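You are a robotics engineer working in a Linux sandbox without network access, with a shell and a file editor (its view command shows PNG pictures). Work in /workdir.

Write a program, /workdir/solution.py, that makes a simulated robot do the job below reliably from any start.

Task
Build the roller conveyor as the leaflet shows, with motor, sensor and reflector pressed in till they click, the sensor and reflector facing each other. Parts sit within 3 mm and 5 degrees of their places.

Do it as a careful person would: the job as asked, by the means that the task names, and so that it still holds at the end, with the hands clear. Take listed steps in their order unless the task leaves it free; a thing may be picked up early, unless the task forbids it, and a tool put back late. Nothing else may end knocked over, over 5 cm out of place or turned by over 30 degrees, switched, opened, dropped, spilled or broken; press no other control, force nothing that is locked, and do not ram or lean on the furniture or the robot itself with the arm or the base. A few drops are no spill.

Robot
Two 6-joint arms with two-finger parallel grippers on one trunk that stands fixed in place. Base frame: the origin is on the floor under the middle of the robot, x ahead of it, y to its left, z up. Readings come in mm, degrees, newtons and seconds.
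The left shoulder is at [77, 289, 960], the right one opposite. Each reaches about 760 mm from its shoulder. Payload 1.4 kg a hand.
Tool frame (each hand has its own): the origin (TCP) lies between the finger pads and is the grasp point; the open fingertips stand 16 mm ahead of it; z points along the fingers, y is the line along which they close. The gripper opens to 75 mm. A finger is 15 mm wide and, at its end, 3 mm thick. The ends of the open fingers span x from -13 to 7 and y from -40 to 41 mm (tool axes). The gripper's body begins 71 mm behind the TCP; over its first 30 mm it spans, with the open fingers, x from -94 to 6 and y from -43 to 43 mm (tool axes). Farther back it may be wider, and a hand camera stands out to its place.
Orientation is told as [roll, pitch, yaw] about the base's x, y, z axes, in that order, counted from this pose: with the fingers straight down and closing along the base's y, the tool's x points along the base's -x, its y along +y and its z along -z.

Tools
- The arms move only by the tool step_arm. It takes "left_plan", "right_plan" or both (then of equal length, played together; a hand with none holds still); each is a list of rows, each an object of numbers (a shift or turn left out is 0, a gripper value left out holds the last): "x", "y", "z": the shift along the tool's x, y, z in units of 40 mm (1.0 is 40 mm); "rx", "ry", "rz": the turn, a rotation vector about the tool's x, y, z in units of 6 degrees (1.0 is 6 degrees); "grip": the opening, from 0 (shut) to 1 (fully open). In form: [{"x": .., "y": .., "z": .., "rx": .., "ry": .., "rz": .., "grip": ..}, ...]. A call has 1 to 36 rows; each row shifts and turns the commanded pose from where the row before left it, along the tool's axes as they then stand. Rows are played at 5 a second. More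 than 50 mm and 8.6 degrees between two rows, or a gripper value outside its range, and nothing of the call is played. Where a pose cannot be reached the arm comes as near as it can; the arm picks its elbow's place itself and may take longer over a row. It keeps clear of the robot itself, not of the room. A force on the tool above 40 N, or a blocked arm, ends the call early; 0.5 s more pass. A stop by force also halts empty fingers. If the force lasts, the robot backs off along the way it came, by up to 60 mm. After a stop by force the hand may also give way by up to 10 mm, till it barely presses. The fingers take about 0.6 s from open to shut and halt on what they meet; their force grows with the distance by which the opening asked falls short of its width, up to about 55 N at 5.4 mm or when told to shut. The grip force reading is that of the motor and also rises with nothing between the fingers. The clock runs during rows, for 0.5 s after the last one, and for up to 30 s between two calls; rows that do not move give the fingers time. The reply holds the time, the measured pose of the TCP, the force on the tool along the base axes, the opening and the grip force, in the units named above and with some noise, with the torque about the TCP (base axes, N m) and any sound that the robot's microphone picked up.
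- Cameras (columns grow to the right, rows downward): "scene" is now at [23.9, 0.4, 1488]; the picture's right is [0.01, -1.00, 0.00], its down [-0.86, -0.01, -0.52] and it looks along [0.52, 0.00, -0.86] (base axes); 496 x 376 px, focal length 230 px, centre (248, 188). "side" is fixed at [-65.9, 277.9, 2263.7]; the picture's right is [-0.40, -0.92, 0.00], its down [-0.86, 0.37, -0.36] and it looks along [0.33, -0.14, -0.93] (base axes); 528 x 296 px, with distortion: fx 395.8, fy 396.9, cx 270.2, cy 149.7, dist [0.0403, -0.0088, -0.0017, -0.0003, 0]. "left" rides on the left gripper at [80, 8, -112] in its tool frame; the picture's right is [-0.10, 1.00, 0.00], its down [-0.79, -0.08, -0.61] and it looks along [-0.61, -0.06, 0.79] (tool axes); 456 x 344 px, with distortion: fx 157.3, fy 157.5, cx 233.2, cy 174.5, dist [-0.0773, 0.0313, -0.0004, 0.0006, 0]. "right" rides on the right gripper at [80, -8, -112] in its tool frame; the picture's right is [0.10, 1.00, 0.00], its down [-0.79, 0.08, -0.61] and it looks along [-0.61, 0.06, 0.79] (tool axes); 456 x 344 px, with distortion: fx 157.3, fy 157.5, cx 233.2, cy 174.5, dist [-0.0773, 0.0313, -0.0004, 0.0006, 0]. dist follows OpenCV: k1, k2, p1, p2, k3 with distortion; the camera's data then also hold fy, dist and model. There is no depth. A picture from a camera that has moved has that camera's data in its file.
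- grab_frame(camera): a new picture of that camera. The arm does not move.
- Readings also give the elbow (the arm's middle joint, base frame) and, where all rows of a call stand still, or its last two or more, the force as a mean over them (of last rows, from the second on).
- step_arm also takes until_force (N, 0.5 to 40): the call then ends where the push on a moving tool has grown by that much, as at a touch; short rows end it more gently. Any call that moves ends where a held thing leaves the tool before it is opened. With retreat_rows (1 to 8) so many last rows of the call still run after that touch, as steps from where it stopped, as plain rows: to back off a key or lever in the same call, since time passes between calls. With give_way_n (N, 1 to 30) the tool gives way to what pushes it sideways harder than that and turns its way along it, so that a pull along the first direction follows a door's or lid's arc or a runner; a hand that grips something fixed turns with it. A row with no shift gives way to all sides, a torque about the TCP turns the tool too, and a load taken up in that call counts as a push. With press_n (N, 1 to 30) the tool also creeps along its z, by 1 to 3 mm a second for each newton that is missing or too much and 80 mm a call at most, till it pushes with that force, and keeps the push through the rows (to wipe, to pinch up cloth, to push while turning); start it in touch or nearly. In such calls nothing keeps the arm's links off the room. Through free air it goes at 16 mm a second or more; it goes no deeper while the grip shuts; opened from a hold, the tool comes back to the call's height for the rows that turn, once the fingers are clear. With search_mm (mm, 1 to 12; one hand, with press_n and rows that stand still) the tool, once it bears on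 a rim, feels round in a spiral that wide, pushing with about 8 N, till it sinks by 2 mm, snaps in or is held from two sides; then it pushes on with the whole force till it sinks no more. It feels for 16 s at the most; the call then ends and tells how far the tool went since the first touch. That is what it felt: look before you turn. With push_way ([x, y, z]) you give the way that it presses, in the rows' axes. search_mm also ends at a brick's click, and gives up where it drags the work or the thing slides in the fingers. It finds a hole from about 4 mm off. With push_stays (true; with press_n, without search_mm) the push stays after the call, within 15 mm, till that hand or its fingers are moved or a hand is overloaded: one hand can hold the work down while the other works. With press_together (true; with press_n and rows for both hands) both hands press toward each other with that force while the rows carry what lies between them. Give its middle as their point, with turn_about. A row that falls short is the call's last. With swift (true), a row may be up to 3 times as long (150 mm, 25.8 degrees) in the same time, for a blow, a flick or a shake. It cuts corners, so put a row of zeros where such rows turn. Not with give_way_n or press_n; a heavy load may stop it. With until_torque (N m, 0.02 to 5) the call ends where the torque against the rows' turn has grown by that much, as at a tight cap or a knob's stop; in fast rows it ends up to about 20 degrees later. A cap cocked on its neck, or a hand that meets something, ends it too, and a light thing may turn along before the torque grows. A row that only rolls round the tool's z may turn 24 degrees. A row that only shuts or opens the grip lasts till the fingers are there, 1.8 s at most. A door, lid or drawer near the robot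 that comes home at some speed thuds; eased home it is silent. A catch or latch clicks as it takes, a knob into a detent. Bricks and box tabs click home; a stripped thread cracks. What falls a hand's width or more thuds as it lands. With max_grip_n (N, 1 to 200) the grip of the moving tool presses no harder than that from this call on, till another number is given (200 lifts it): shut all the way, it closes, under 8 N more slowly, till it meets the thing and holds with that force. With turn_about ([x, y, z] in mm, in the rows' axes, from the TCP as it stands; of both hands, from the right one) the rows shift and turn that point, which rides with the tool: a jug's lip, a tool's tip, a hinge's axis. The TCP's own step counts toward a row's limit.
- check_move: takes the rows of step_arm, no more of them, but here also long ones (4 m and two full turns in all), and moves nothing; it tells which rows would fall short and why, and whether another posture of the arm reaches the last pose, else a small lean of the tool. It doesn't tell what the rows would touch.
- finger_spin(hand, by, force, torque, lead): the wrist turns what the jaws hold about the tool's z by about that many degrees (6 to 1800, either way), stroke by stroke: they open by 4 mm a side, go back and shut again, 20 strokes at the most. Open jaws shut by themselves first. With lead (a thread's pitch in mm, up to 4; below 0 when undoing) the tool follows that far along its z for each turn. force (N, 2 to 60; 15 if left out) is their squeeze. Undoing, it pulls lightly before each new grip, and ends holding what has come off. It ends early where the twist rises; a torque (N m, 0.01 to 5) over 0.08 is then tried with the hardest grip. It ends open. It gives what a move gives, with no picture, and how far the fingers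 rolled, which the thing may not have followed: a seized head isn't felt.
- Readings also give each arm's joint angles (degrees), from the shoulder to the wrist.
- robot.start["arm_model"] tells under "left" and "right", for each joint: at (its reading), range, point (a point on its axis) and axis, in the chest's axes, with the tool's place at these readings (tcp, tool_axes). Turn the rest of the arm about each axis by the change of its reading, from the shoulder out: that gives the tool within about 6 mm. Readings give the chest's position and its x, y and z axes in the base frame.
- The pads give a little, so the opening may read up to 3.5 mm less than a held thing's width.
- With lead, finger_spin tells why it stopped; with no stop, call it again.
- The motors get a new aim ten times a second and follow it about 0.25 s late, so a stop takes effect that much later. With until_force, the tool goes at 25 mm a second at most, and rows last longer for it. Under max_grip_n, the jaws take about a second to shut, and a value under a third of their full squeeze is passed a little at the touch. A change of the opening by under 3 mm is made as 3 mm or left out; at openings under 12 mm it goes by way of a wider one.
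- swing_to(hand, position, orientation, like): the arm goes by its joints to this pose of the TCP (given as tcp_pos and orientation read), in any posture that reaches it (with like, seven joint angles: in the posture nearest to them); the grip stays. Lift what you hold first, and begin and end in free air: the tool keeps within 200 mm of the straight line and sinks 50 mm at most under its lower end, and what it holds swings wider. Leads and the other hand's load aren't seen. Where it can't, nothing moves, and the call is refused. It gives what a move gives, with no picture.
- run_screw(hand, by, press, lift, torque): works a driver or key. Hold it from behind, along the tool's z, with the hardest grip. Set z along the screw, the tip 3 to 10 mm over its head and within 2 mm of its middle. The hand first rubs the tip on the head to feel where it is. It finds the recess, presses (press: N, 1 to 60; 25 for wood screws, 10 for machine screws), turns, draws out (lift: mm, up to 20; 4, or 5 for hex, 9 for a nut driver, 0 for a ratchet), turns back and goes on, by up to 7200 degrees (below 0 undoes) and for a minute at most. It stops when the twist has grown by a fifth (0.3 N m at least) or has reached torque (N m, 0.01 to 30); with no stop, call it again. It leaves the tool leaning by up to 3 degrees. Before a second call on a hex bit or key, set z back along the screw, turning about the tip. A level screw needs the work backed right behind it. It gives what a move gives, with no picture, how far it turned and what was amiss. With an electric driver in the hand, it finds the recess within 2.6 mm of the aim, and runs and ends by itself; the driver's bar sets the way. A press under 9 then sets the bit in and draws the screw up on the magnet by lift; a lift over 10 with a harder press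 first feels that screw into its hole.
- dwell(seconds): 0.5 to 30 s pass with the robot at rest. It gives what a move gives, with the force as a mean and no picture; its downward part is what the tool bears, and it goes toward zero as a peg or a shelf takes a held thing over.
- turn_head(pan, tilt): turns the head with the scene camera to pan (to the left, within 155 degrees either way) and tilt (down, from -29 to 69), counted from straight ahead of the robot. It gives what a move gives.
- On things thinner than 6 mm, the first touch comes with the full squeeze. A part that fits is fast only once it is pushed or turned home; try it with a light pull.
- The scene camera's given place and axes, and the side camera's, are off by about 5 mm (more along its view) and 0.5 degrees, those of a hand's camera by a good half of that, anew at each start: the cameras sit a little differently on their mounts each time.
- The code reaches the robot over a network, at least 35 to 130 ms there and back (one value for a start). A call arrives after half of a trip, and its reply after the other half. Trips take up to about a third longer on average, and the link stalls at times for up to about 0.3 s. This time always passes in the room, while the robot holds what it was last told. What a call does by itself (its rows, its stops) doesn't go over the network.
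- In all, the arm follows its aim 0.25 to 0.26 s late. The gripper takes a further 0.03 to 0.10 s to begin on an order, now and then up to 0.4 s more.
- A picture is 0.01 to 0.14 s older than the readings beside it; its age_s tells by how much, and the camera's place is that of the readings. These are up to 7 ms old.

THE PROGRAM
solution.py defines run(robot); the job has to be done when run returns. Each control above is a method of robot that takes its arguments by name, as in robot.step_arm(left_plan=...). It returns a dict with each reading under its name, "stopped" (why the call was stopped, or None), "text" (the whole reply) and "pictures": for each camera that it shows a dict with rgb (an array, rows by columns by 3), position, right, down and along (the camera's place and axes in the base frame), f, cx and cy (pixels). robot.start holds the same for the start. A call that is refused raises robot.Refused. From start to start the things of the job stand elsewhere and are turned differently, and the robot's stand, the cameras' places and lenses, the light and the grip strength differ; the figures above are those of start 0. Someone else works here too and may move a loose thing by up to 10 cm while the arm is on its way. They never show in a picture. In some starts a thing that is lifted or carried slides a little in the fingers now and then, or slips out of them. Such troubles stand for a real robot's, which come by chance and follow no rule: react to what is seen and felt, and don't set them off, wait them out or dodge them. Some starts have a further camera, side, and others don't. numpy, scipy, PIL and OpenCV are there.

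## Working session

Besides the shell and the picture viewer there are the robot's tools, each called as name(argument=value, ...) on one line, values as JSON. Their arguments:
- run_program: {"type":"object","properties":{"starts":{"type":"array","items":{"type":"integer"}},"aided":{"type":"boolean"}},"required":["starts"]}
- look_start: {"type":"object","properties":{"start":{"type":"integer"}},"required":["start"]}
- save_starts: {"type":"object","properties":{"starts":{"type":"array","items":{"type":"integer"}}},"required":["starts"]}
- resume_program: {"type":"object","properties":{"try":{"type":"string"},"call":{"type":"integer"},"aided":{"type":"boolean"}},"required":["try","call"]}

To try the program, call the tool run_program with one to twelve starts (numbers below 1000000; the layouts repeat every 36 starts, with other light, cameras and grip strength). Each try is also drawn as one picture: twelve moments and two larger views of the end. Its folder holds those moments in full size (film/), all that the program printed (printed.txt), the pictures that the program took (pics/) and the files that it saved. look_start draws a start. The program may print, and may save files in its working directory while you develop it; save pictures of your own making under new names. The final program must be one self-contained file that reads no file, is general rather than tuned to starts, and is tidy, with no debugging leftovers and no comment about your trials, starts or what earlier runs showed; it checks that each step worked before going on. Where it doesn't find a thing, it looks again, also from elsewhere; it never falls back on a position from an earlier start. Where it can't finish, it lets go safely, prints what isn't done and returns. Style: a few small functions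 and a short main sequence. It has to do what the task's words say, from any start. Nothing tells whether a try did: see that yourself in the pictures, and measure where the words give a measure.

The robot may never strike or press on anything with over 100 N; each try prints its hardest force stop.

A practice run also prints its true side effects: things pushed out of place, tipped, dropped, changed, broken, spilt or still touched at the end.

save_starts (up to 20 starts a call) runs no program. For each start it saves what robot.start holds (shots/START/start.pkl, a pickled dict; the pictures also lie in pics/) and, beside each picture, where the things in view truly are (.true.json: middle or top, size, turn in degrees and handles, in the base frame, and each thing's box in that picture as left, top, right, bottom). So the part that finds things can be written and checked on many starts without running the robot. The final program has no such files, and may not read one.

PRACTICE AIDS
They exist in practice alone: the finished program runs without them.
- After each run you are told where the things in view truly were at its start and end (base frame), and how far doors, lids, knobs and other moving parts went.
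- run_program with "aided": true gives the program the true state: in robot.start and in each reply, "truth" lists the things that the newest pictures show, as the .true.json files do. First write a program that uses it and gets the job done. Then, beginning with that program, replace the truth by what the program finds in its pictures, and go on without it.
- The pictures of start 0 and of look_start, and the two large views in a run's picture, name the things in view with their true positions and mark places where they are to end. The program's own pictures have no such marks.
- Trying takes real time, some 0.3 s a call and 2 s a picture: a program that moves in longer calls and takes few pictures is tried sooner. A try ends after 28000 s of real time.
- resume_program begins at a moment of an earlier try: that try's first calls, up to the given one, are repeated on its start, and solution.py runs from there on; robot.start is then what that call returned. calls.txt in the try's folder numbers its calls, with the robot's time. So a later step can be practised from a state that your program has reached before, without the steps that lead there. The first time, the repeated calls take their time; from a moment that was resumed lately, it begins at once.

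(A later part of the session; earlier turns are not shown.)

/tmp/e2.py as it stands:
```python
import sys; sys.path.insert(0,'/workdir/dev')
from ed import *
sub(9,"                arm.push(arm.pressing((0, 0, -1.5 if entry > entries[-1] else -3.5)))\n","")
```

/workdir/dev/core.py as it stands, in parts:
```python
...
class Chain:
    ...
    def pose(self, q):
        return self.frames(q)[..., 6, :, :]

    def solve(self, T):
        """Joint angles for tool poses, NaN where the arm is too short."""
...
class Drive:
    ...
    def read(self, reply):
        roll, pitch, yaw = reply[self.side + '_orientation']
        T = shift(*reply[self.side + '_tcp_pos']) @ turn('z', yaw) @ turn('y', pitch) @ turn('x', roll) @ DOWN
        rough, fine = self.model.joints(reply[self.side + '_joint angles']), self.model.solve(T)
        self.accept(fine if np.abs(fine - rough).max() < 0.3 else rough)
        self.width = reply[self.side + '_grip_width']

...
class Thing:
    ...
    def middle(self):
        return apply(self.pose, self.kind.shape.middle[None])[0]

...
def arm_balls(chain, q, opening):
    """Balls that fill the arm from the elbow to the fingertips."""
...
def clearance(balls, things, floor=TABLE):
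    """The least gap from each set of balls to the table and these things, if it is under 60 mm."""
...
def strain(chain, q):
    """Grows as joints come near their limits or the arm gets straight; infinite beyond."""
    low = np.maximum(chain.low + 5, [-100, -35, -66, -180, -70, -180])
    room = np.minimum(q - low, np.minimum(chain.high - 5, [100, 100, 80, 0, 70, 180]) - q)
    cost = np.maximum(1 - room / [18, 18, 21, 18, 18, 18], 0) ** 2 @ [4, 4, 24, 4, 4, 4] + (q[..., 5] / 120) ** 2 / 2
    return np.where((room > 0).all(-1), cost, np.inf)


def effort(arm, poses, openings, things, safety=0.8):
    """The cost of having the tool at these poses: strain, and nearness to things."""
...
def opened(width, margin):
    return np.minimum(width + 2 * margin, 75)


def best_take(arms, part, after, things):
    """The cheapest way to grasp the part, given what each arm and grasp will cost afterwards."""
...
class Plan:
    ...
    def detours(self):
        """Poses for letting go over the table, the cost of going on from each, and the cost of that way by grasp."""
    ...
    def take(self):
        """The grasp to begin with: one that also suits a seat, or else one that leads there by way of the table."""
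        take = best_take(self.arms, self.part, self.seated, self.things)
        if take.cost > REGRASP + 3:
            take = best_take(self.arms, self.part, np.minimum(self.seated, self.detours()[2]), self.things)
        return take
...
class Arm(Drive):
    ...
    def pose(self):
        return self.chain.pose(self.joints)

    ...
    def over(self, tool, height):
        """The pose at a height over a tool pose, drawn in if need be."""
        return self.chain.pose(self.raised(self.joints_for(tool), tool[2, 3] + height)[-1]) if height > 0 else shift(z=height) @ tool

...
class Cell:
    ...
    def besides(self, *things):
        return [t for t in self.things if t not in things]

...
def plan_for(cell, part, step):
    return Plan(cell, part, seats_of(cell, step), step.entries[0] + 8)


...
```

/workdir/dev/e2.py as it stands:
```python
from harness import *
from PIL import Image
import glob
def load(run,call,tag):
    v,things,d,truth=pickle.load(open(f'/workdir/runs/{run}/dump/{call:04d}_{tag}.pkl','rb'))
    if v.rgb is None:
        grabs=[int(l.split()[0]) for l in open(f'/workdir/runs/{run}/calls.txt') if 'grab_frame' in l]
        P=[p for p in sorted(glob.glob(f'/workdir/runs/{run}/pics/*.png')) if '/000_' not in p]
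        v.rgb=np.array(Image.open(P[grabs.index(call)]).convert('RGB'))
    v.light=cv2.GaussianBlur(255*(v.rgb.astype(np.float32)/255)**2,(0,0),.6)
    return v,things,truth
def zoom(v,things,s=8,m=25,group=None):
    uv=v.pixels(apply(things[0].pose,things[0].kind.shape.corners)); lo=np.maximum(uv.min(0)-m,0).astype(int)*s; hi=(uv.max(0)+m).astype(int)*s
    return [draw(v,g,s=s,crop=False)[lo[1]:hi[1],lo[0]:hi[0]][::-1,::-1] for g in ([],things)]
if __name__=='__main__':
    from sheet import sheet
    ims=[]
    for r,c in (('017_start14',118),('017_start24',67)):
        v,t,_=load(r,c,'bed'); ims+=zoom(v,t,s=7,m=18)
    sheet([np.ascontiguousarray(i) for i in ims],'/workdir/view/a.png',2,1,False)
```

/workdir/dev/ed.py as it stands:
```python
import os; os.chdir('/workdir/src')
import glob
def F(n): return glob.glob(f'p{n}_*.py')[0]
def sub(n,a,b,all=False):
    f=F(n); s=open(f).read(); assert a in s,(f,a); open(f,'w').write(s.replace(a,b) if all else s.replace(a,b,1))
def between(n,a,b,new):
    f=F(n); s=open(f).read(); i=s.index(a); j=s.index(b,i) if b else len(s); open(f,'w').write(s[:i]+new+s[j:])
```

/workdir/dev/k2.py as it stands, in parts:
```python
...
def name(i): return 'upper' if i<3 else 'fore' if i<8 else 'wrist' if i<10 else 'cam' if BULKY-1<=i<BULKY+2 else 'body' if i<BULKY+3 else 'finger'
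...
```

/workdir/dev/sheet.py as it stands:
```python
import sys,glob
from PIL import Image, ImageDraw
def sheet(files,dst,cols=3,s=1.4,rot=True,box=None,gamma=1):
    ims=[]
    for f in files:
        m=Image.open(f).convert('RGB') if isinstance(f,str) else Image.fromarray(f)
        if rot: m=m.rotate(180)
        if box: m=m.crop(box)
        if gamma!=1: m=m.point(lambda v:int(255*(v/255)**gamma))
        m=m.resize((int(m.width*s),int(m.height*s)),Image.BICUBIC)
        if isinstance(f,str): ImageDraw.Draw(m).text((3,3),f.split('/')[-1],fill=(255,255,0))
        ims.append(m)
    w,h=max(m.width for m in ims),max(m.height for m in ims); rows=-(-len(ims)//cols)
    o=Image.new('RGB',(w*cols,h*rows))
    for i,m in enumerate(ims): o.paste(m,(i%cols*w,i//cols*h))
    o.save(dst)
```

```bash
cd /workdir/runs/030_start25; grep -n "STEP 0" notes.txt | head -1; awk '/STEP 0/{f=1} f' notes.txt | head -34 | cut -c1-170; cat /workdir/dev/pic.py
```

```text
21:64 137s STEP 0 motor
64 137s STEP 0 motor
67 142s refresh guide rail 1.00 1.16 1.73 off [-3.4 -0.9 0.2]
67 142s twins [1.16] [0] [1.16]
67 142s refresh guide rail 0.98 1.01 3.04 off [-3.2 -0.6 -0.1]
67 142s refresh side frame 0.77 0.83 4.28 off [-3.3 0.1 -1.4]
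67 142s spot [312.6 414.1 748.2] guide rail 1
70 147s refresh side frame 1.00 1.00 3.56 off [-4.6 -1.6 -1.9]
70 147s twins [1.00 0.88] [0 0] [1.00 0.88]
70 147s spot [607.4 373.4 773.1] side frame 1
75 160s refresh sensor 0.95 0.92 4.21 off [-6.5 -1.6 -1.8]
75 160s twins [0.92 0.85] [0.65 0.50] [1.57 1.36]
75 160s refresh stand 0.86 1.08 2.57 off [-7.2 -2.1 -0.9]
75 160s refresh reflector 1.00 1.04 3.33 off [-5.8 -1.7 -1.0]
75 160s spot [514.5 -208.6 798.3] sensor 1
78 164s refresh cradle 0.93 1.03 3.13 off [-7.3 -1.8 -1.6]
78 164s twins [1.03] [0] [1.03]
78 164s refresh stand 0.78 1.14 0.62 off [-7.7 -1.9 -1.0]
78 164s refresh drive roller 1.00 1.21 1.98 off [-7.8 -1.1 0.1]
78 164s refresh sensor 0.95 0.85 0.87 off [-6.3 -1.3 -1.2]
78 164s spot [395.7 -239.8 742.9] cradle 1
81 169s refresh steel roller 1.00 0.72 4.21 off [-6.9 -1.1 -0.8]
81 169s twins [0.72] [0] [0.72]
81 169s refresh cradle 0.86 1.24 1.11 off [-7.9 -1.7 -2.1]
81 169s refresh drive roller 1.00 1.19 2.40 off [-10.1 -0.9 0.2]
81 169s refresh steel roller 1.00 0.66 2.41 off [-8.0 -0.7 -0.1]
81 169s spot [294.1 -299.1 750.2] steel roller 1
84 174s refresh motor 1.00 1.02 3.96 off [-6.7 -2.7 -2.1]
84 174s twins [1.02 0.54 0.51 0.88] [0.77 0.59 0.35 0.23] [1.79 1.13 0.86 1.12]
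84 174s refresh end stop 1.00 1.01 4.58 off [-6.9 -3.2 -1.7]
84 174s spot [654.3 -291.7 751.9] motor 1
87 179s refresh steel roller 1.00 0.97 8.68 off [-9.3 -3.5 -0.5]
87 179s twins [0.97] [0] [0.97]
87 179s refresh end stop 1.00 1.08 2.53 off [-8.9 -3.1 -0.3]
87 179s refresh reflector 1.00 0.73 1.74 off [-6.6 -1.8 -1.9]
import sys,glob,re,numpy as np
from PIL import Image
from sheet import sheet
def pic(run,call):
    d=f'/workdir/runs/{run}'; calls=[int(l.split()[0]) for l in open(d+'/calls.txt') if 'grab_frame' in l]
    fs=sorted((f for f in glob.glob(d+'/pics/*.png') if not f.split('/')[-1].startswith('000')),key=lambda f:int(f.split('/')[-1].split('_')[0]))
    return fs[calls.index(call)]
if __name__=='__main__':
    ims=[]
    for a in sys.argv[3:]:
        run,c=a.split(':'); f=pic(run.replace('s','_start'),int(c)); im=np.array(Image.open(f).convert('RGB')); ims.append(im if 'scene' in f else np.ascontiguousarray(im[::-1,::-1]))
    sheet(ims,'/workdir/view/a.png',int(sys.argv[1]),float(sys.argv[2]),False)
```

```bash
cd /workdir/runs/030_start25; grep -v -e refresh -e twins -e spot -e find notes.txt | sed -n 2,22p | cut -c1-170; ls film | head -20; ls
```

```text
64 137s STEP 0 motor
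89 184s take motor 36.36 right 91 75.00
93 202s nudge [-42.3 -14.5 -23.6] [-1.0 3.5 -0.3] [0.00 3.78 0.00 6.85 -2.60 0.76]
94 203s nudge [12.3 0.5 15.5] [0.5 -1.5 0.1] [0.00 -2.84 -0.00 -1.18 -0.44 -0.40]
95 205s nudge [14.2 2.2 14.4] [0.6 -1.4 0.3] [0.00 -2.57 -0.00 -2.01 0.20 0.30]
96 206s nudge [15.3 2.5 8.7] [0.7 -1.3 0.1] [0.00 -0.00 -3.02 0.00 0.19 -0.92]
97 208s nudge [11.6 2.1 6.7] [0.6 -0.9 0.2] [0.00 -0.93 -0.00 -2.54 0.29 0.27]
98 208s close 30 0.34 111.41 [1.9 -0.6 2.5 -0.1 0.3 6.2]
98 208s close 30 0.47 233.18 [-1.0 1.2 1.7 0.0 0.1 -0.6]
100 210s close 0 0.41 112.16 [0.8 -2.1 -0.1 -0.1 0.7 1.5]
100 210s close 0 0.43 347.48 [-0.6 0.1 0.5 0.1 0.2 0.6]
101 212s nudge [-0.5 2.1 -0.7] [0.3 0.1 0.2] [0.00 0.00 0.00 0.00 0.99 1.05]
102 213s gripped 56.10 57 [-1.2 0.1 -2.3 0.5 0.0 -0.6]
104 215s load 0.44 0 [1.1 1.2 2.2 0.1 -0.8 0.2] 56.10
104 215s detour inf 7.00
107 231s load 0.64 0 [0.2 0.5 -1.8 0.2 0.0 0.1] 56.10
109 234s down 2 [-0.2 -0.4 4.9 0.1 0.1 -0.2]
110 236s down 6 [-0.2 -0.5 7.8 0.1 0.1 -0.2]
111 237s down 10 [-0.3 -0.6 10.6 -0.0 0.1 -0.0]
118 251s take motor 0.13 right 7 48.00
123 258s close 30 0.84 80.87 [1.2 0.0 -2.3 0.1 0.1 0.0]
00_0s.png
01_44s.png
02_96s.png
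03_137s.png
04_241s.png
05_339s.png
06_523s.png
07_725s.png
08_896s.png
09_1047s.png
10_1154s.png
11_1212s.png
calls.txt
dump
film
film.png
notes.txt
ov
pics
printed.txt
solution.py
step0.pkl
step1.pkl
step10.pkl
step11.pkl
step2.pkl
step3.pkl
step4.pkl
step5.pkl
step6.pkl
step7.pkl
step8.pkl
step9.pkl
trace.txt
```

```bash
cd /workdir/dev; grep -E "^(9[0-9]) " ../runs/030_start25/trace.txt | cut -c1-190; sed -n 88,99p ../runs/030_start25/calls.txt | cut -c1-80; python pic.py 3 1 030s25:91 030s25:98 030s25:100; python -c "
from PIL import Image
a=Image.open('/workdir/view/a.png'); b=Image.open('/workdir/runs/030_start25/film/03_137s.png'); print(a.size,b.size)
c=Image.new('RGB',(max(a.width,b.width),a.height+b.height)); c.paste(a,(0,0)); c.paste(b,(0,a.height)); c.save('/workdir/view/a.png')"
```

```text
90 r 33 q 8.21 59.59 -44.21 -48.04 -34.76 -43.76 lag -0.13 -1.40 1.90 -1.95 0.50 0.39 bias 0.03 0.06 -0.02 -0.06 0.04 0.05 F [7.1, 1.2, 0.5] w 75.0
92 r 11 q 8.15 61.14 -35.31 -68.65 -32.90 -44.22 lag -0.77 5.08 3.22 2.97 -0.96 1.33 bias 0.03 0.06 0.92 -1.08 0.04 0.05 F [2.9, 1.0, 12.6] w 75.0
93 r 7 q 8.15 67.93 -34.49 -61.87 -35.55 -43.46 lag -0.11 1.48 1.42 2.79 -1.15 1.10 bias -0.11 2.98 2.24 2.10 -0.60 0.63 F [2.1, -0.6, 2.7] w 75.0
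94 r 5 q 8.15 67.16 -33.26 -62.42 -36.15 -43.82 lag -0.11 -1.79 1.02 0.89 -0.97 0.13 bias -0.11 1.78 2.24 2.13 -0.58 0.62 F [9.6, 1.5, -2.4] w 75.0
95 r 5 q 8.15 65.22 -31.84 -62.72 -36.07 -43.06 lag -0.11 -1.82 0.58 -0.59 0.20 0.62 bias -0.11 0.31 2.00 1.75 -0.49 0.62 F [8.6, 2.1, -1.3] w 75.0
96 r 5 q 8.15 65.32 -32.66 -62.73 -36.10 -43.55 lag -0.11 -0.04 -1.34 0.30 0.31 -0.51 bias -0.11 0.06 1.56 0.28 -0.49 0.42 F [-3.0, -0.2, -0.6] w 75.0
97 r 5 q 8.15 65.28 -32.86 -64.05 -36.05 -43.40 lag -0.11 -2.33 -0.16 -1.56 0.31 0.79 bias -0.11 0.06 -0.36 0.28 -0.49 0.19 F [0.5, -0.6, -1.9] w 75.0
99 r 5 q 8.05 67.43 -32.74 -67.34 -35.50 -43.89 lag -0.61 1.64 -0.28 -0.91 0.71 -0.69 bias -0.11 -0.23 -0.36 -0.69 -0.49 0.23 F [-3.1, 0.6, 1.7] w 75.0
88 183.7 s step_arm
89 183.8 s grab_frame
90 196.3 s step_arm
91 196.4 s grab_frame
92 199.5 s step_arm
93 201.5 s step_arm
94 203.1 s step_arm
95 204.8 s step_arm
96 206.3 s step_arm
97 207.9 s step_arm
98 208.0 s grab_frame
99 209.7 s step_arm
(1368, 344) (640, 400)
```

View /workdir/view/a.png

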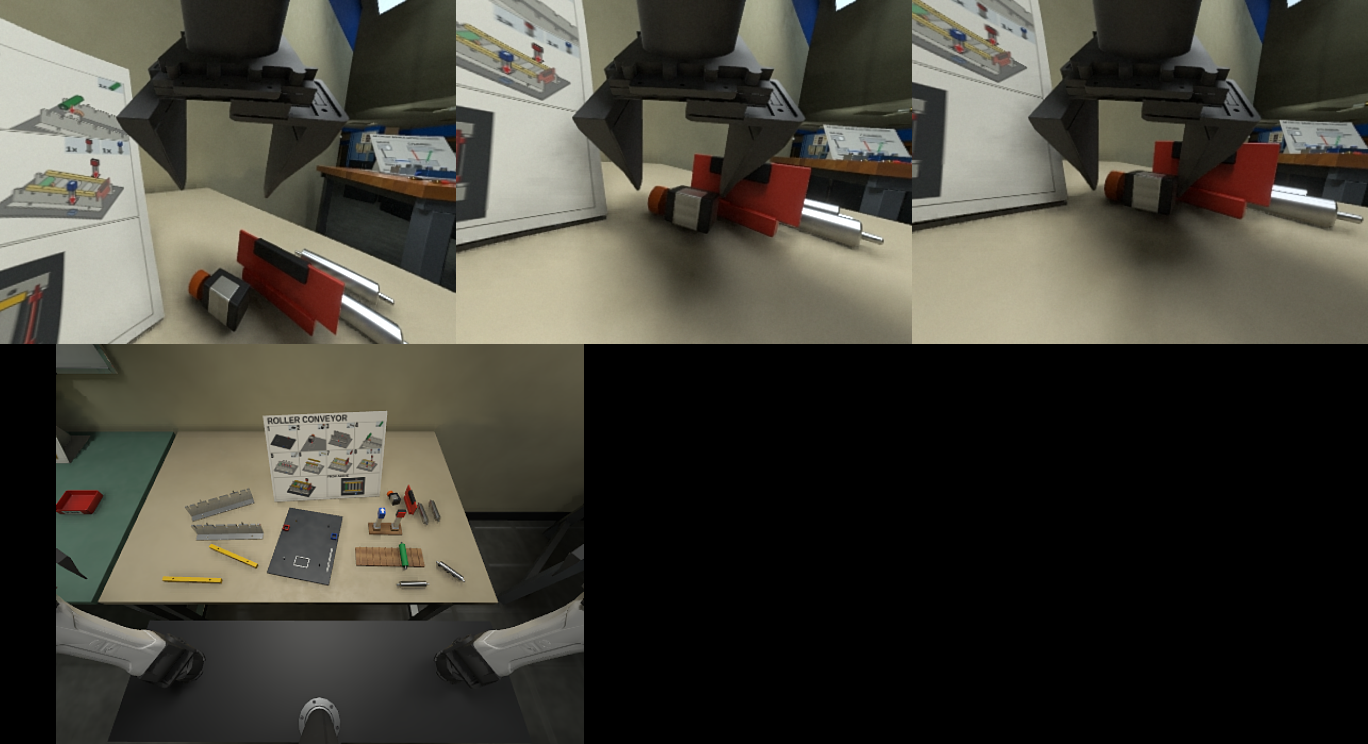

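```bash
cd /workdir/runs; grep -h -c . /dev/null; for d in 02[4689]_* 030_*; do awk -v d=$d '/gripped/{g=$1} /STEP/{k=$NF} /EVENT/ && /(left the|leaves|slip|no longer|lost|thud)/{print d, $1, k, "since grip", $1-g, substr($0, index($0,"EVENT")+15, 110)}' $d/notes.txt 2>/dev/null; done | head -60; cat /tmp/pl1_all.txt | tail -n +7
```

```text
0
024_start10 111 motor since grip 1 [stopped in row 6 (left hand): the held thing left the tool; the commanded pose is now the measured one]
024_start14 64 motor since grip 1 [stopped in row 7 (right hand): the held thing left the tool; the commanded pose is now the measured one]
026_start15 227 motor since grip 1 [stopped in row 9 (right hand): the held thing left the tool; the commanded pose is now the measured one]
028_start14 296 roller since grip 1 [stopped in row 7 (right hand): the held thing left the tool; the commanded pose is now the measured one]
029_start14 466 roller since grip 1 [stopped in row 7 (right hand): the held thing left the tool; the commanded pose is now the measured one]
029_start19 227 frame since grip 3 [stopped in row 7 (left hand): the held thing left the tool; the commanded pose is now the measured one]
029_start19 296 roller since grip 3 [heard: thud stopped in row 25 (left hand): the held thing left the tool; the commanded pose is now the measur
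030_start24 109 motor since grip 1 [stopped in row 7 (left hand): the held thing left the tool; the commanded pose is now the measured one]
030_start24 166 frame since grip 1 [stopped in row 7 (left hand): the held thing left the tool; the commanded pose is now the measured one]
030_start28 275 frame since grip 3 [stopped in row 30 (left hand): the held thing left the tool; the commanded pose is now the measured one]
030_start30 487 roller since grip 3 [stopped in row 9 (left hand): the held thing left the tool; the commanded pose is now the measured one]
030_start34 108 motor since grip 4 [heard: thud stopped in row 6 (right hand): the held thing left the tool; the commanded pose is now the measur
6 [377. 101.] -92 196 L13^15L0 L0 L1 L1 R1 R4 R4 L6^10 L1 L2 R0 R1 R2 23s
7 [468. 194.] -2 256 L10L0 L0 L10L0 L1 L1 R2 R15^15 R29^18L1 L1 L1 R19L16 R2 R7L0 40s
8 [431. 117.] 92 190 R11L0 L1 L0 R4 R1 L1 R1 L5 L1 L1 R7L0 R7L0 R8L0 29s
9 [405. 108.] -82 196 R18R10L0 L0 L2^10 R6^10 L1 R1 R4 R4 L1 R12^18 R0 R0 R2 31s
10 [403. 130.] -9 190 R17L10L0 L3 L0 R4 R1 L1 R5 R8L1 L1 L1 R7^18 R1 L4 43s
```

```bash
cd /workdir/runs; for r in 030_start28:275 029_start19:296 030_start30:487; do d=${r%:*}; c=${r#*:}; echo == $r; awk -v c=$c '$1>=c && $1<c+60' $d/notes.txt | grep -v -e twins -e refresh | head -12 | cut -c1-150; grep grab_frame $d/calls.txt | awk -v c=$c '$1>c{printf "%s ",$1; n++} n>10{exit}'; echo; done
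```

```text
== 030_start28:275
275 526s EVENT step_arm [stopped in row 30 (left hand): the held thing left the tool; the commanded pose is now the measured one]
275 526s TROUBLE the left arm was held up
283 540s follow 0.72 0.91 off [-5.0 4.2 0.8]
286 547s spot [470.1 95.0 918.9] side frame 1
290 556s find side frame 0.80 0.23 [671.3 -207.4 774.8] off [185.3 -165.4 -11.2]
290 556s find side frame 0.65 0.23 [671.3 -207.4 774.8] off [185.3 -165.4 -11.2]
293 563s spot [685.0 -405.0 755.0] None 1
293 563s find side frame 0.70 -0.61 [799.9 -113.9 774.8] off [313.9 -71.9 -11.2]
293 563s find side frame 0.55 -0.61 [799.9 -113.9 774.8] off [313.9 -71.9 -11.2]
296 569s spot [603.4 -250.8 799.9] reflector 1
296 569s find side frame 0.70 0.32 [684.3 -157.6 774.7] off [198.3 -115.6 -11.3]
296 569s find side frame 0.55 0.32 [684.3 -157.6 774.7] off [198.3 -115.6 -11.3]
283 286 290 293 296 301 304 309 314 317 320 
== 029_start19:296
296 561s EVENT step_arm [heard: thud stopped in row 25 (left hand): the held thing left the tool; the commanded pose is now the measured one]
296 561s TROUBLE the left arm was held up
301 571s follow 1.01 0.74 off [-2.1 1.5 -0.2]
304 577s spot [460.2 254.3 917.3] drive roller True
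308 584s find drive roller 0.80 0.24 [344.2 -60.1 759.0] off [-120.8 -252.1 -57.0]
308 584s find drive roller 0.65 0.24 [344.2 -60.1 759.0] off [-120.8 -252.1 -57.0]
311 593s spot [550.0 -90.0 755.0] None True
311 593s find drive roller 0.70 0.26 [465.6 -53.9 758.8] off [0.6 -245.9 -57.2]
311 593s find drive roller 0.55 0.26 [465.6 -53.9 758.8] off [0.6 -245.9 -57.2]
316 608s spot [700.0 495.0 755.0] None True
316 608s find drive roller 0.70 0.24 [344.2 -60.1 759.0] off [-120.8 -252.1 -57.0]
316 608s find drive roller 0.55 0.24 [344.2 -60.1 759.0] off [-120.8 -252.1 -57.0]
301 304 308 311 316 321 323 326 329 334 339 
== 030_start30:487
487 942s EVENT step_arm [stopped in row 9 (left hand): the held thing left the tool; the commanded pose is now the measured one]
487 942s TROUBLE the left arm was held up
493 954s follow 1.00 0.69 off [-3.6 -1.4 -1.3]
496 961s spot [205.0 78.3 751.0] steel roller 1
500 969s find steel roller 0.80 0.45 [281.7 -275.8 759.0] off [85.7 -57.8 8.0]
500 969s find steel roller 0.65 0.45 [281.7 -275.8 759.0] off [85.7 -57.8 8.0]
503 977s spot [281.7 -275.8 759.0] None 1
503 977s find steel roller 0.70 0.31 [281.6 -251.1 758.9] off [85.6 -33.1 7.9]
503 977s find steel roller 0.55 0.31 [281.6 -251.1 758.9] off [85.6 -33.1 7.9]
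508 990s spot [700.0 300.0 755.0] None 1
508 990s find steel roller 0.70 -0.55 [698.0 228.0 751.0] off [329.0 159.0 -45.0]
508 990s find steel roller 0.55 -0.55 [698.0 228.0 751.0] off [329.0 159.0 -45.0]
493 496 500 503 508 513 516 521 526 529 534 
```

```bash
cd /workdir/dev; python pic.py 3 1 030s28:283 030s28:286 029s19:301 029s19:304 030s30:493 030s30:496
```

```text
(no output)
```

View /workdir/view/a.png

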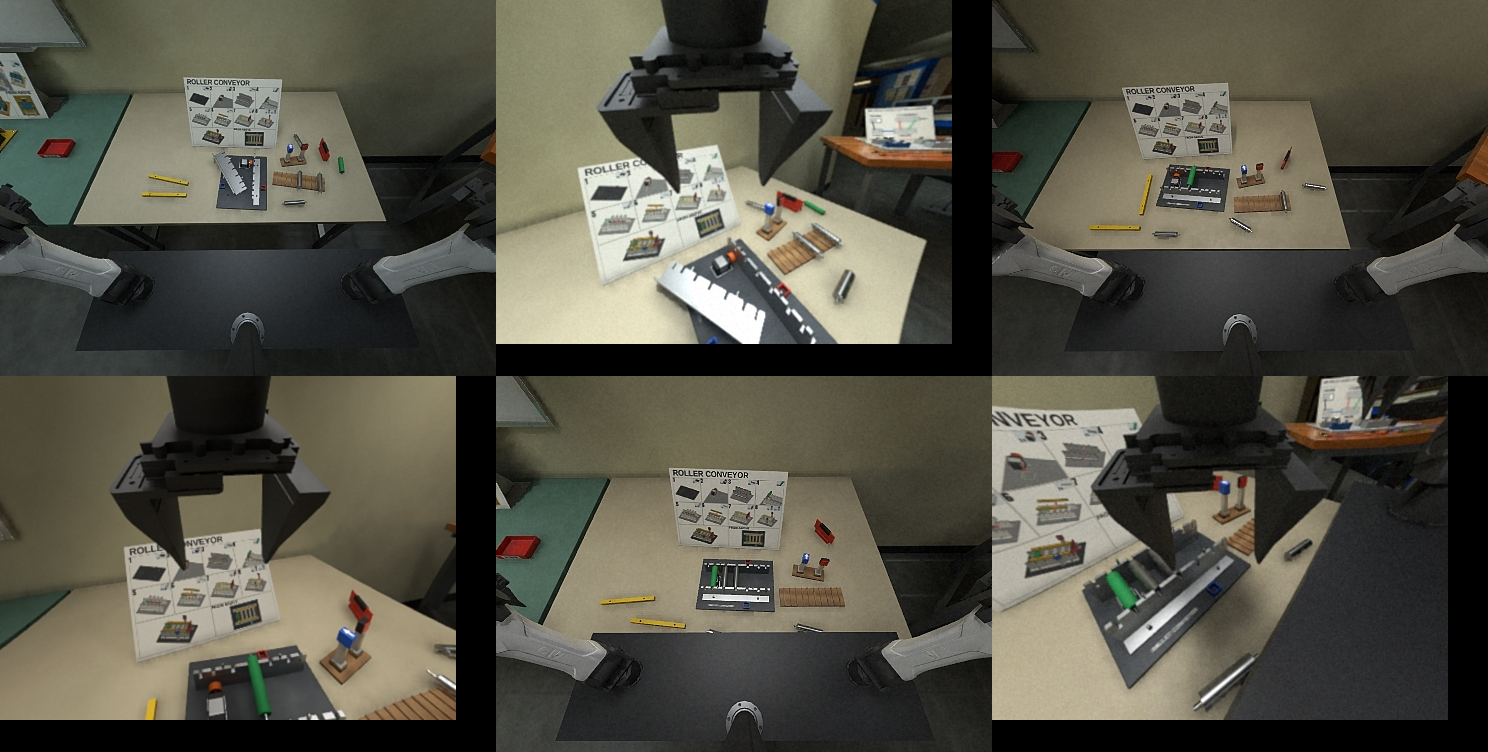

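```bash
sleep 420; tail -n +12 /tmp/pl1_all.txt | cut -d' ' -f1,6-
```

```text
11 R13L0 L1 L4 R6 L1 R1 R1 R1 L1 L1 R0 R7L0 R2 24s
12 244 R23L10L0 L1 L4^20 R6^15 L1 R1 R5 R5 L3 L1 R0 R1 R5 32s
13 L16L10L0 L0 L7L0 R3 R1 R5^10 R8L1 R15^15L1 L1 L1 R0 R1 R1 66s
14 250 R27^30e54L1 L3 L4 L1 L1 R1 R1 R4 L4 L1 R1 R1 R10L2 19s
15 R17R10R0 L1 L2 R25^45e55 R1 R1 R4 R5 R1 L5 R1 R9L2 R2 37s
16 208 R15R1 L0 L7L0 R3 R1 R1 R1 R5 L1 L1 R4^18 R6 R2 23s
17 R31^18R10L0 L1 L4^20 L1 R1 R4 L5 R18^32 L1 L1 R0 L3 R2 37s
18 202 R17^15L0 L0 L2 L1 R1 L2 R4 R9^18 L2 L1 R0 R1 R3 26s
19 R23^10e54R10L0 L1 L2 L5 L1 L1 R1 R4 L1 L1 R1 L2 L3 30s
20 190 R22L12L0 L0 L1 R10R1 R1 R1 R4 R4 L2 L2 R0 R1 R2 39s
21 R20L1 L1 L5^20 R4 L1 R1 R4 R4^15 L1 L1 R1 L3 R2^6 20s
22 202 L16L10L0 L0 L0 R5 L1 R1 R5^10 R5 L1 L1 R0 R0 R2 31s
23 262 R33^15R10L0 L6 L10^30 R6 L1 R1 R5 R18^15 L5 L2 R2 R1 R6 41s
24 R8L0 L1 L1 L1 L1 L6^10 R7 R10 L2 L1 R2 R3 R9L1 22s
25 250 R19L10L0 L0 L3^10 R4 R1 R1 R2 R3 L1 L1 R2 R1 R8 32s
26 L11L0 L1 L4^15 R4 R1 L4 R4 R10R1 L1 L1 R0 R9R2 R2 43s
```

```bash
cd /workdir/dev; cat > t25.py <<'EOF'
from e2 import *
cell,i,n=pickle.load(open('../runs/030_start25/step0.pkl','rb'))
v,th,truth=load('030_start25',98,'close')
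print([(t.kind.name[:6],t.middle.round()[:2]) for t in cell.things if t.middle[1]<-100])
part=next(t for t in cell.things if t.kind is MOTOR); part.pose=th[0].pose
posts=[t for t in cell.things if t.kind in(SENSOR,REFLECTOR)]
def show(take):
    arm=take.arm; out=[]
    for h in (0,15,30,45,65,90):
        q=arm.chain.solve(arm.over(take.tool,h)); b=arm_balls(arm.chain,q,take.opening)[:BULKY]
        g=[clearance(x[None],posts,0) for x in b]; out.append(f'{min(g):.0f}@{np.argmin(g)}')
    print(round(take.cost,1),arm.side,take.grasp,arm.chain.solve(take.tool).round(),out)
plan=plan_for(cell,part,STEPS[0]); after=np.minimum(plan.seated,plan.detours()[2])
show(best_take(cell.arms,part,after,plan.things))
for t in cell.besides(part):
    if norm(t.middle-part.middle)<250 and t.kind.grips is not None:
        print(t.kind.name,end=' '); show(best_take(cell.arms,part,after,cell.besides(part,t)))
print(after.min(), BULKY)
EOF
python t25.py
```

```text
[('cradle', array([ 397., -237.])), ('stand', array([ 513., -239.])), ('end st', array([ 623., -344.])), ('reflec', array([ 515., -272.])), ('drive ', array([ 395., -284.])), ('motor', array([ 654., -289.])), ('sensor', array([ 516., -208.])), ('steel ', array([ 339., -430.])), ('steel ', array([ 297., -298.])), ('steel ', array([ 571., -391.])), ('steel ', array([ 591., -438.]))]
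35.8 right 91 [  7.  68. -33. -68. -33. -40.] ['2@47', '2@47', '-2@47', '-6@47', '-6@47', '-1@47']
end stop 18.1 right 136 [ -2.  66. -33. -65.  11.  17.] ['31@47', '30@47', '30@47', '30@47', '33@47', '46@47']
reflector 35.8 right 91 [  7.  68. -33. -68. -33. -40.] ['2@47', '2@47', '-2@47', '-6@47', '-6@47', '-1@47']
sensor 25.4 right 91 [  7.  68. -33. -68. -33. -40.] ['2@47', '2@47', '-2@47', '-6@47', '-6@47', '-1@47']
steel roller 35.8 right 91 [  7.  68. -33. -68. -33. -40.] ['2@47', '2@47', '-2@47', '-6@47', '-6@47', '-1@47']
steel roller 35.8 right 91 [  7.  68. -33. -68. -33. -40.] ['2@47', '2@47', '-2@47', '-6@47', '-6@47', '-1@47']
0.034481971642940736 51
```

```bash
cd /workdir/dev; cat > ms1.py <<'EOF'
import glob,re,numpy as np
R=[]
for f in glob.glob('../runs/0[23][90]*/notes.txt'):
    L=open(f).read().splitlines(); armed=False; first=True
    for l in L:
        p=l.split()
        if p[2]=='take': armed=True; first=True
        elif p[2] in('gripped','TROUBLE'): armed=False
        elif p[2]=='close': first=True
        elif p[2]=='nudge' and armed and first:
            v=np.array(re.findall(r'-?\d+\.\d+',l.split('nudge')[1])[:3],float)*[1,1,2]; R.append((np.linalg.norm(v),v.round(),f.split('/')[2],p[0])); first=False
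R.sort(key=lambda r:-r[0]); print(len(R),np.percentile([r[0] for r in R],[50,90,99]).round(1))
for r in R[:10]: print(r)
EOF
python ms1.py; tail -n +28 /tmp/pl1_all.txt | cut -d' ' -f1,6-
```

```text
154 [ 3.2  6.6 14.1]
(np.float64(65.01830511479056), array([-42., -14., -47.]), '030_start25', '93')
(np.float64(17.644545899512405), array([ 7.,  2., 16.]), '030_start13', '712')
(np.float64(10.870142593360955), array([5., 1., 9.]), '030_start28', '268')
(np.float64(10.758252646224664), array([ 6., -4.,  8.]), '030_start34', '969')
(np.float64(9.80866963456309), array([3., 0., 9.]), '029_start27', '270')
(np.float64(9.565040512198577), array([3., 0., 9.]), '029_start21', '706')
(np.float64(8.040522371090077), array([2., 1., 8.]), '029_start4', '242')
(np.float64(7.803204469959762), array([3., 1., 7.]), '030_start13', '928')
(np.float64(7.424284477308234), array([2., 1., 7.]), '029_start4', '723')
(np.float64(7.1693793315739685), array([ 1., -3.,  6.]), '029_start27', '312')
27 R38^30L10L0 L2 L3^10 L10^15 L1 L1 R2 R5 L3 L1 R2 R2 R8L2 42s
```

```bash
cd /workdir/dev; awk '/STEP 11/{f=1} f' ../runs/030_start25/notes.txt | grep -v twins | head -12 | cut -c1-150; cat > t25b.py <<'EOF'
from e2 import *
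cell,i,n=pickle.load(open('../runs/030_start25/step11.pkl','rb'))
for t in cell.things:
    if t.kind in(SENSOR,REFLECTOR,STAND): print(t.kind.name,t.pose.round(2)[:3].tolist())
for k,st in((SENSOR,11),(REFLECTOR,12)):
    part=next(t for t in cell.things if t.kind is k)
    plan=plan_for(cell,part,STEPS[st]); print('seated',np.isfinite(plan.seated).sum(1),'of',len(k.grips))
    t=best_take(cell.arms,part,(0,0),plan.things); print(t.cost,t.grasp)
    ex=part.pose@k.grips
    for arm in cell.arms:
        e=effort(arm,ex,opened(k.widths,5),plan.things+[part]); print(np.flatnonzero(np.isfinite(e)),np.flatnonzero(np.isfinite(plan.seated[cell.arms.index(arm)])))
    print(np.flatnonzero(ex[:,2,2]<-.5))
EOF
python t25b.py
```

```text
636 1075s STEP 11 sensor
642 1090s refresh sensor 0.85 0.65 38.55 off [-0.4 -9.1 -40.3]
642 1090s refresh reflector 0.85 0.70 14.86 off [-1.8 -11.9 -38.4]
642 1090s take sensor inf left 0 None
642 1090s TROUBLE no way to grasp the sensor
647 1104s follow 1.00 0.29 off [-5.9 -1.0 -0.9]
651 1114s refresh sensor 0.83 0.63 0.22 off [-0.5 -9.2 -40.3]
651 1114s refresh reflector 0.86 0.73 2.54 off [-2.0 -13.0 -38.8]
651 1114s refresh stand 0.72 0.86 1.78 off [-7.2 -1.1 -1.4]
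651 1114s take sensor inf left 0 None
651 1114s TROUBLE no way to grasp the sensor
656 1127s follow 1.00 0.32 off [-5.9 -1.0 -0.8]
reflector [[0.08, 0.15, 0.99, 447.69], [0.01, -0.99, 0.15, -309.14], [1.0, -0.0, -0.08, 752.36]]
sensor [[-0.01, 0.11, 0.99, 439.57], [-0.0, -0.99, 0.11, -237.91], [1.0, -0.0, 0.01, 751.56]]
stand [[0.12, 0.99, 0.0, 435.95], [-0.99, 0.12, 0.0, -272.56], [0.0, -0.0, 1.0, 739.66]]
seated [16 23] of 68
inf 0
[] [ 9 10 11 12 15 16 17 39 40 41 55 56 57 58 59 60]
[] [ 0  1  2  3  4  5  6  7 26 27 28 29 39 40 41 55 56 57 58 59 60 61 62]
[11 12 13 14 15 16 17 34 35 36 37]
seated [31  5] of 68
inf 0
[] [ 0  1  2  3  4  5  6  7  8 19 20 21 22 23 24 25 26 27 28 29 31 32 33 42
 43 44 45 46 47 48 49]
[] [15 16 31 42 43]
[12 13 14 15 16 34 35 36 37]
```

```bash
cd /workdir/dev; cat >> t25b.py <<'EOF'
    for arm in cell.arms[1:]:
        I=np.flatnonzero(ex[:,2,2]<-.5); q=arm.chain.solve(ex[I]); b=arm_balls(arm.chain,q,opened(k.widths[I],5))
        print(q.round()); print(strain(arm.chain,q).round(1),clearance(b,[]).round(1),clearance(b,[part],0).round(1),clearance(b,plan.things,0).round(1))
EOF
python t25b.py | tail -n 13
```

```text
 43 44 45 46 47 48 49]
[] [15 16 31 42 43]
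[12 13 14 15 16 34 35 36 37]
[[   2.   nan   nan   nan   -5. -176.]
 [   2.   nan   nan   nan   -3.    6.]
 [   2.   nan   nan   nan   -4.    5.]
 [   2.   nan   nan   nan   -4.    4.]
 [   2.   nan   nan   nan   -5.    4.]
 [   2.   nan   nan   nan   -3.    6.]
 [   2.   nan   nan   nan   -4.    5.]
 [   2.   nan   nan   nan   -5.    5.]
 [   2.   nan   nan   nan   -5.    4.]]
[inf inf inf inf inf inf inf inf inf] [nan nan nan nan nan nan nan nan nan] [nan nan nan nan nan nan nan nan nan] [nan nan nan nan nan nan nan nan nan]
```

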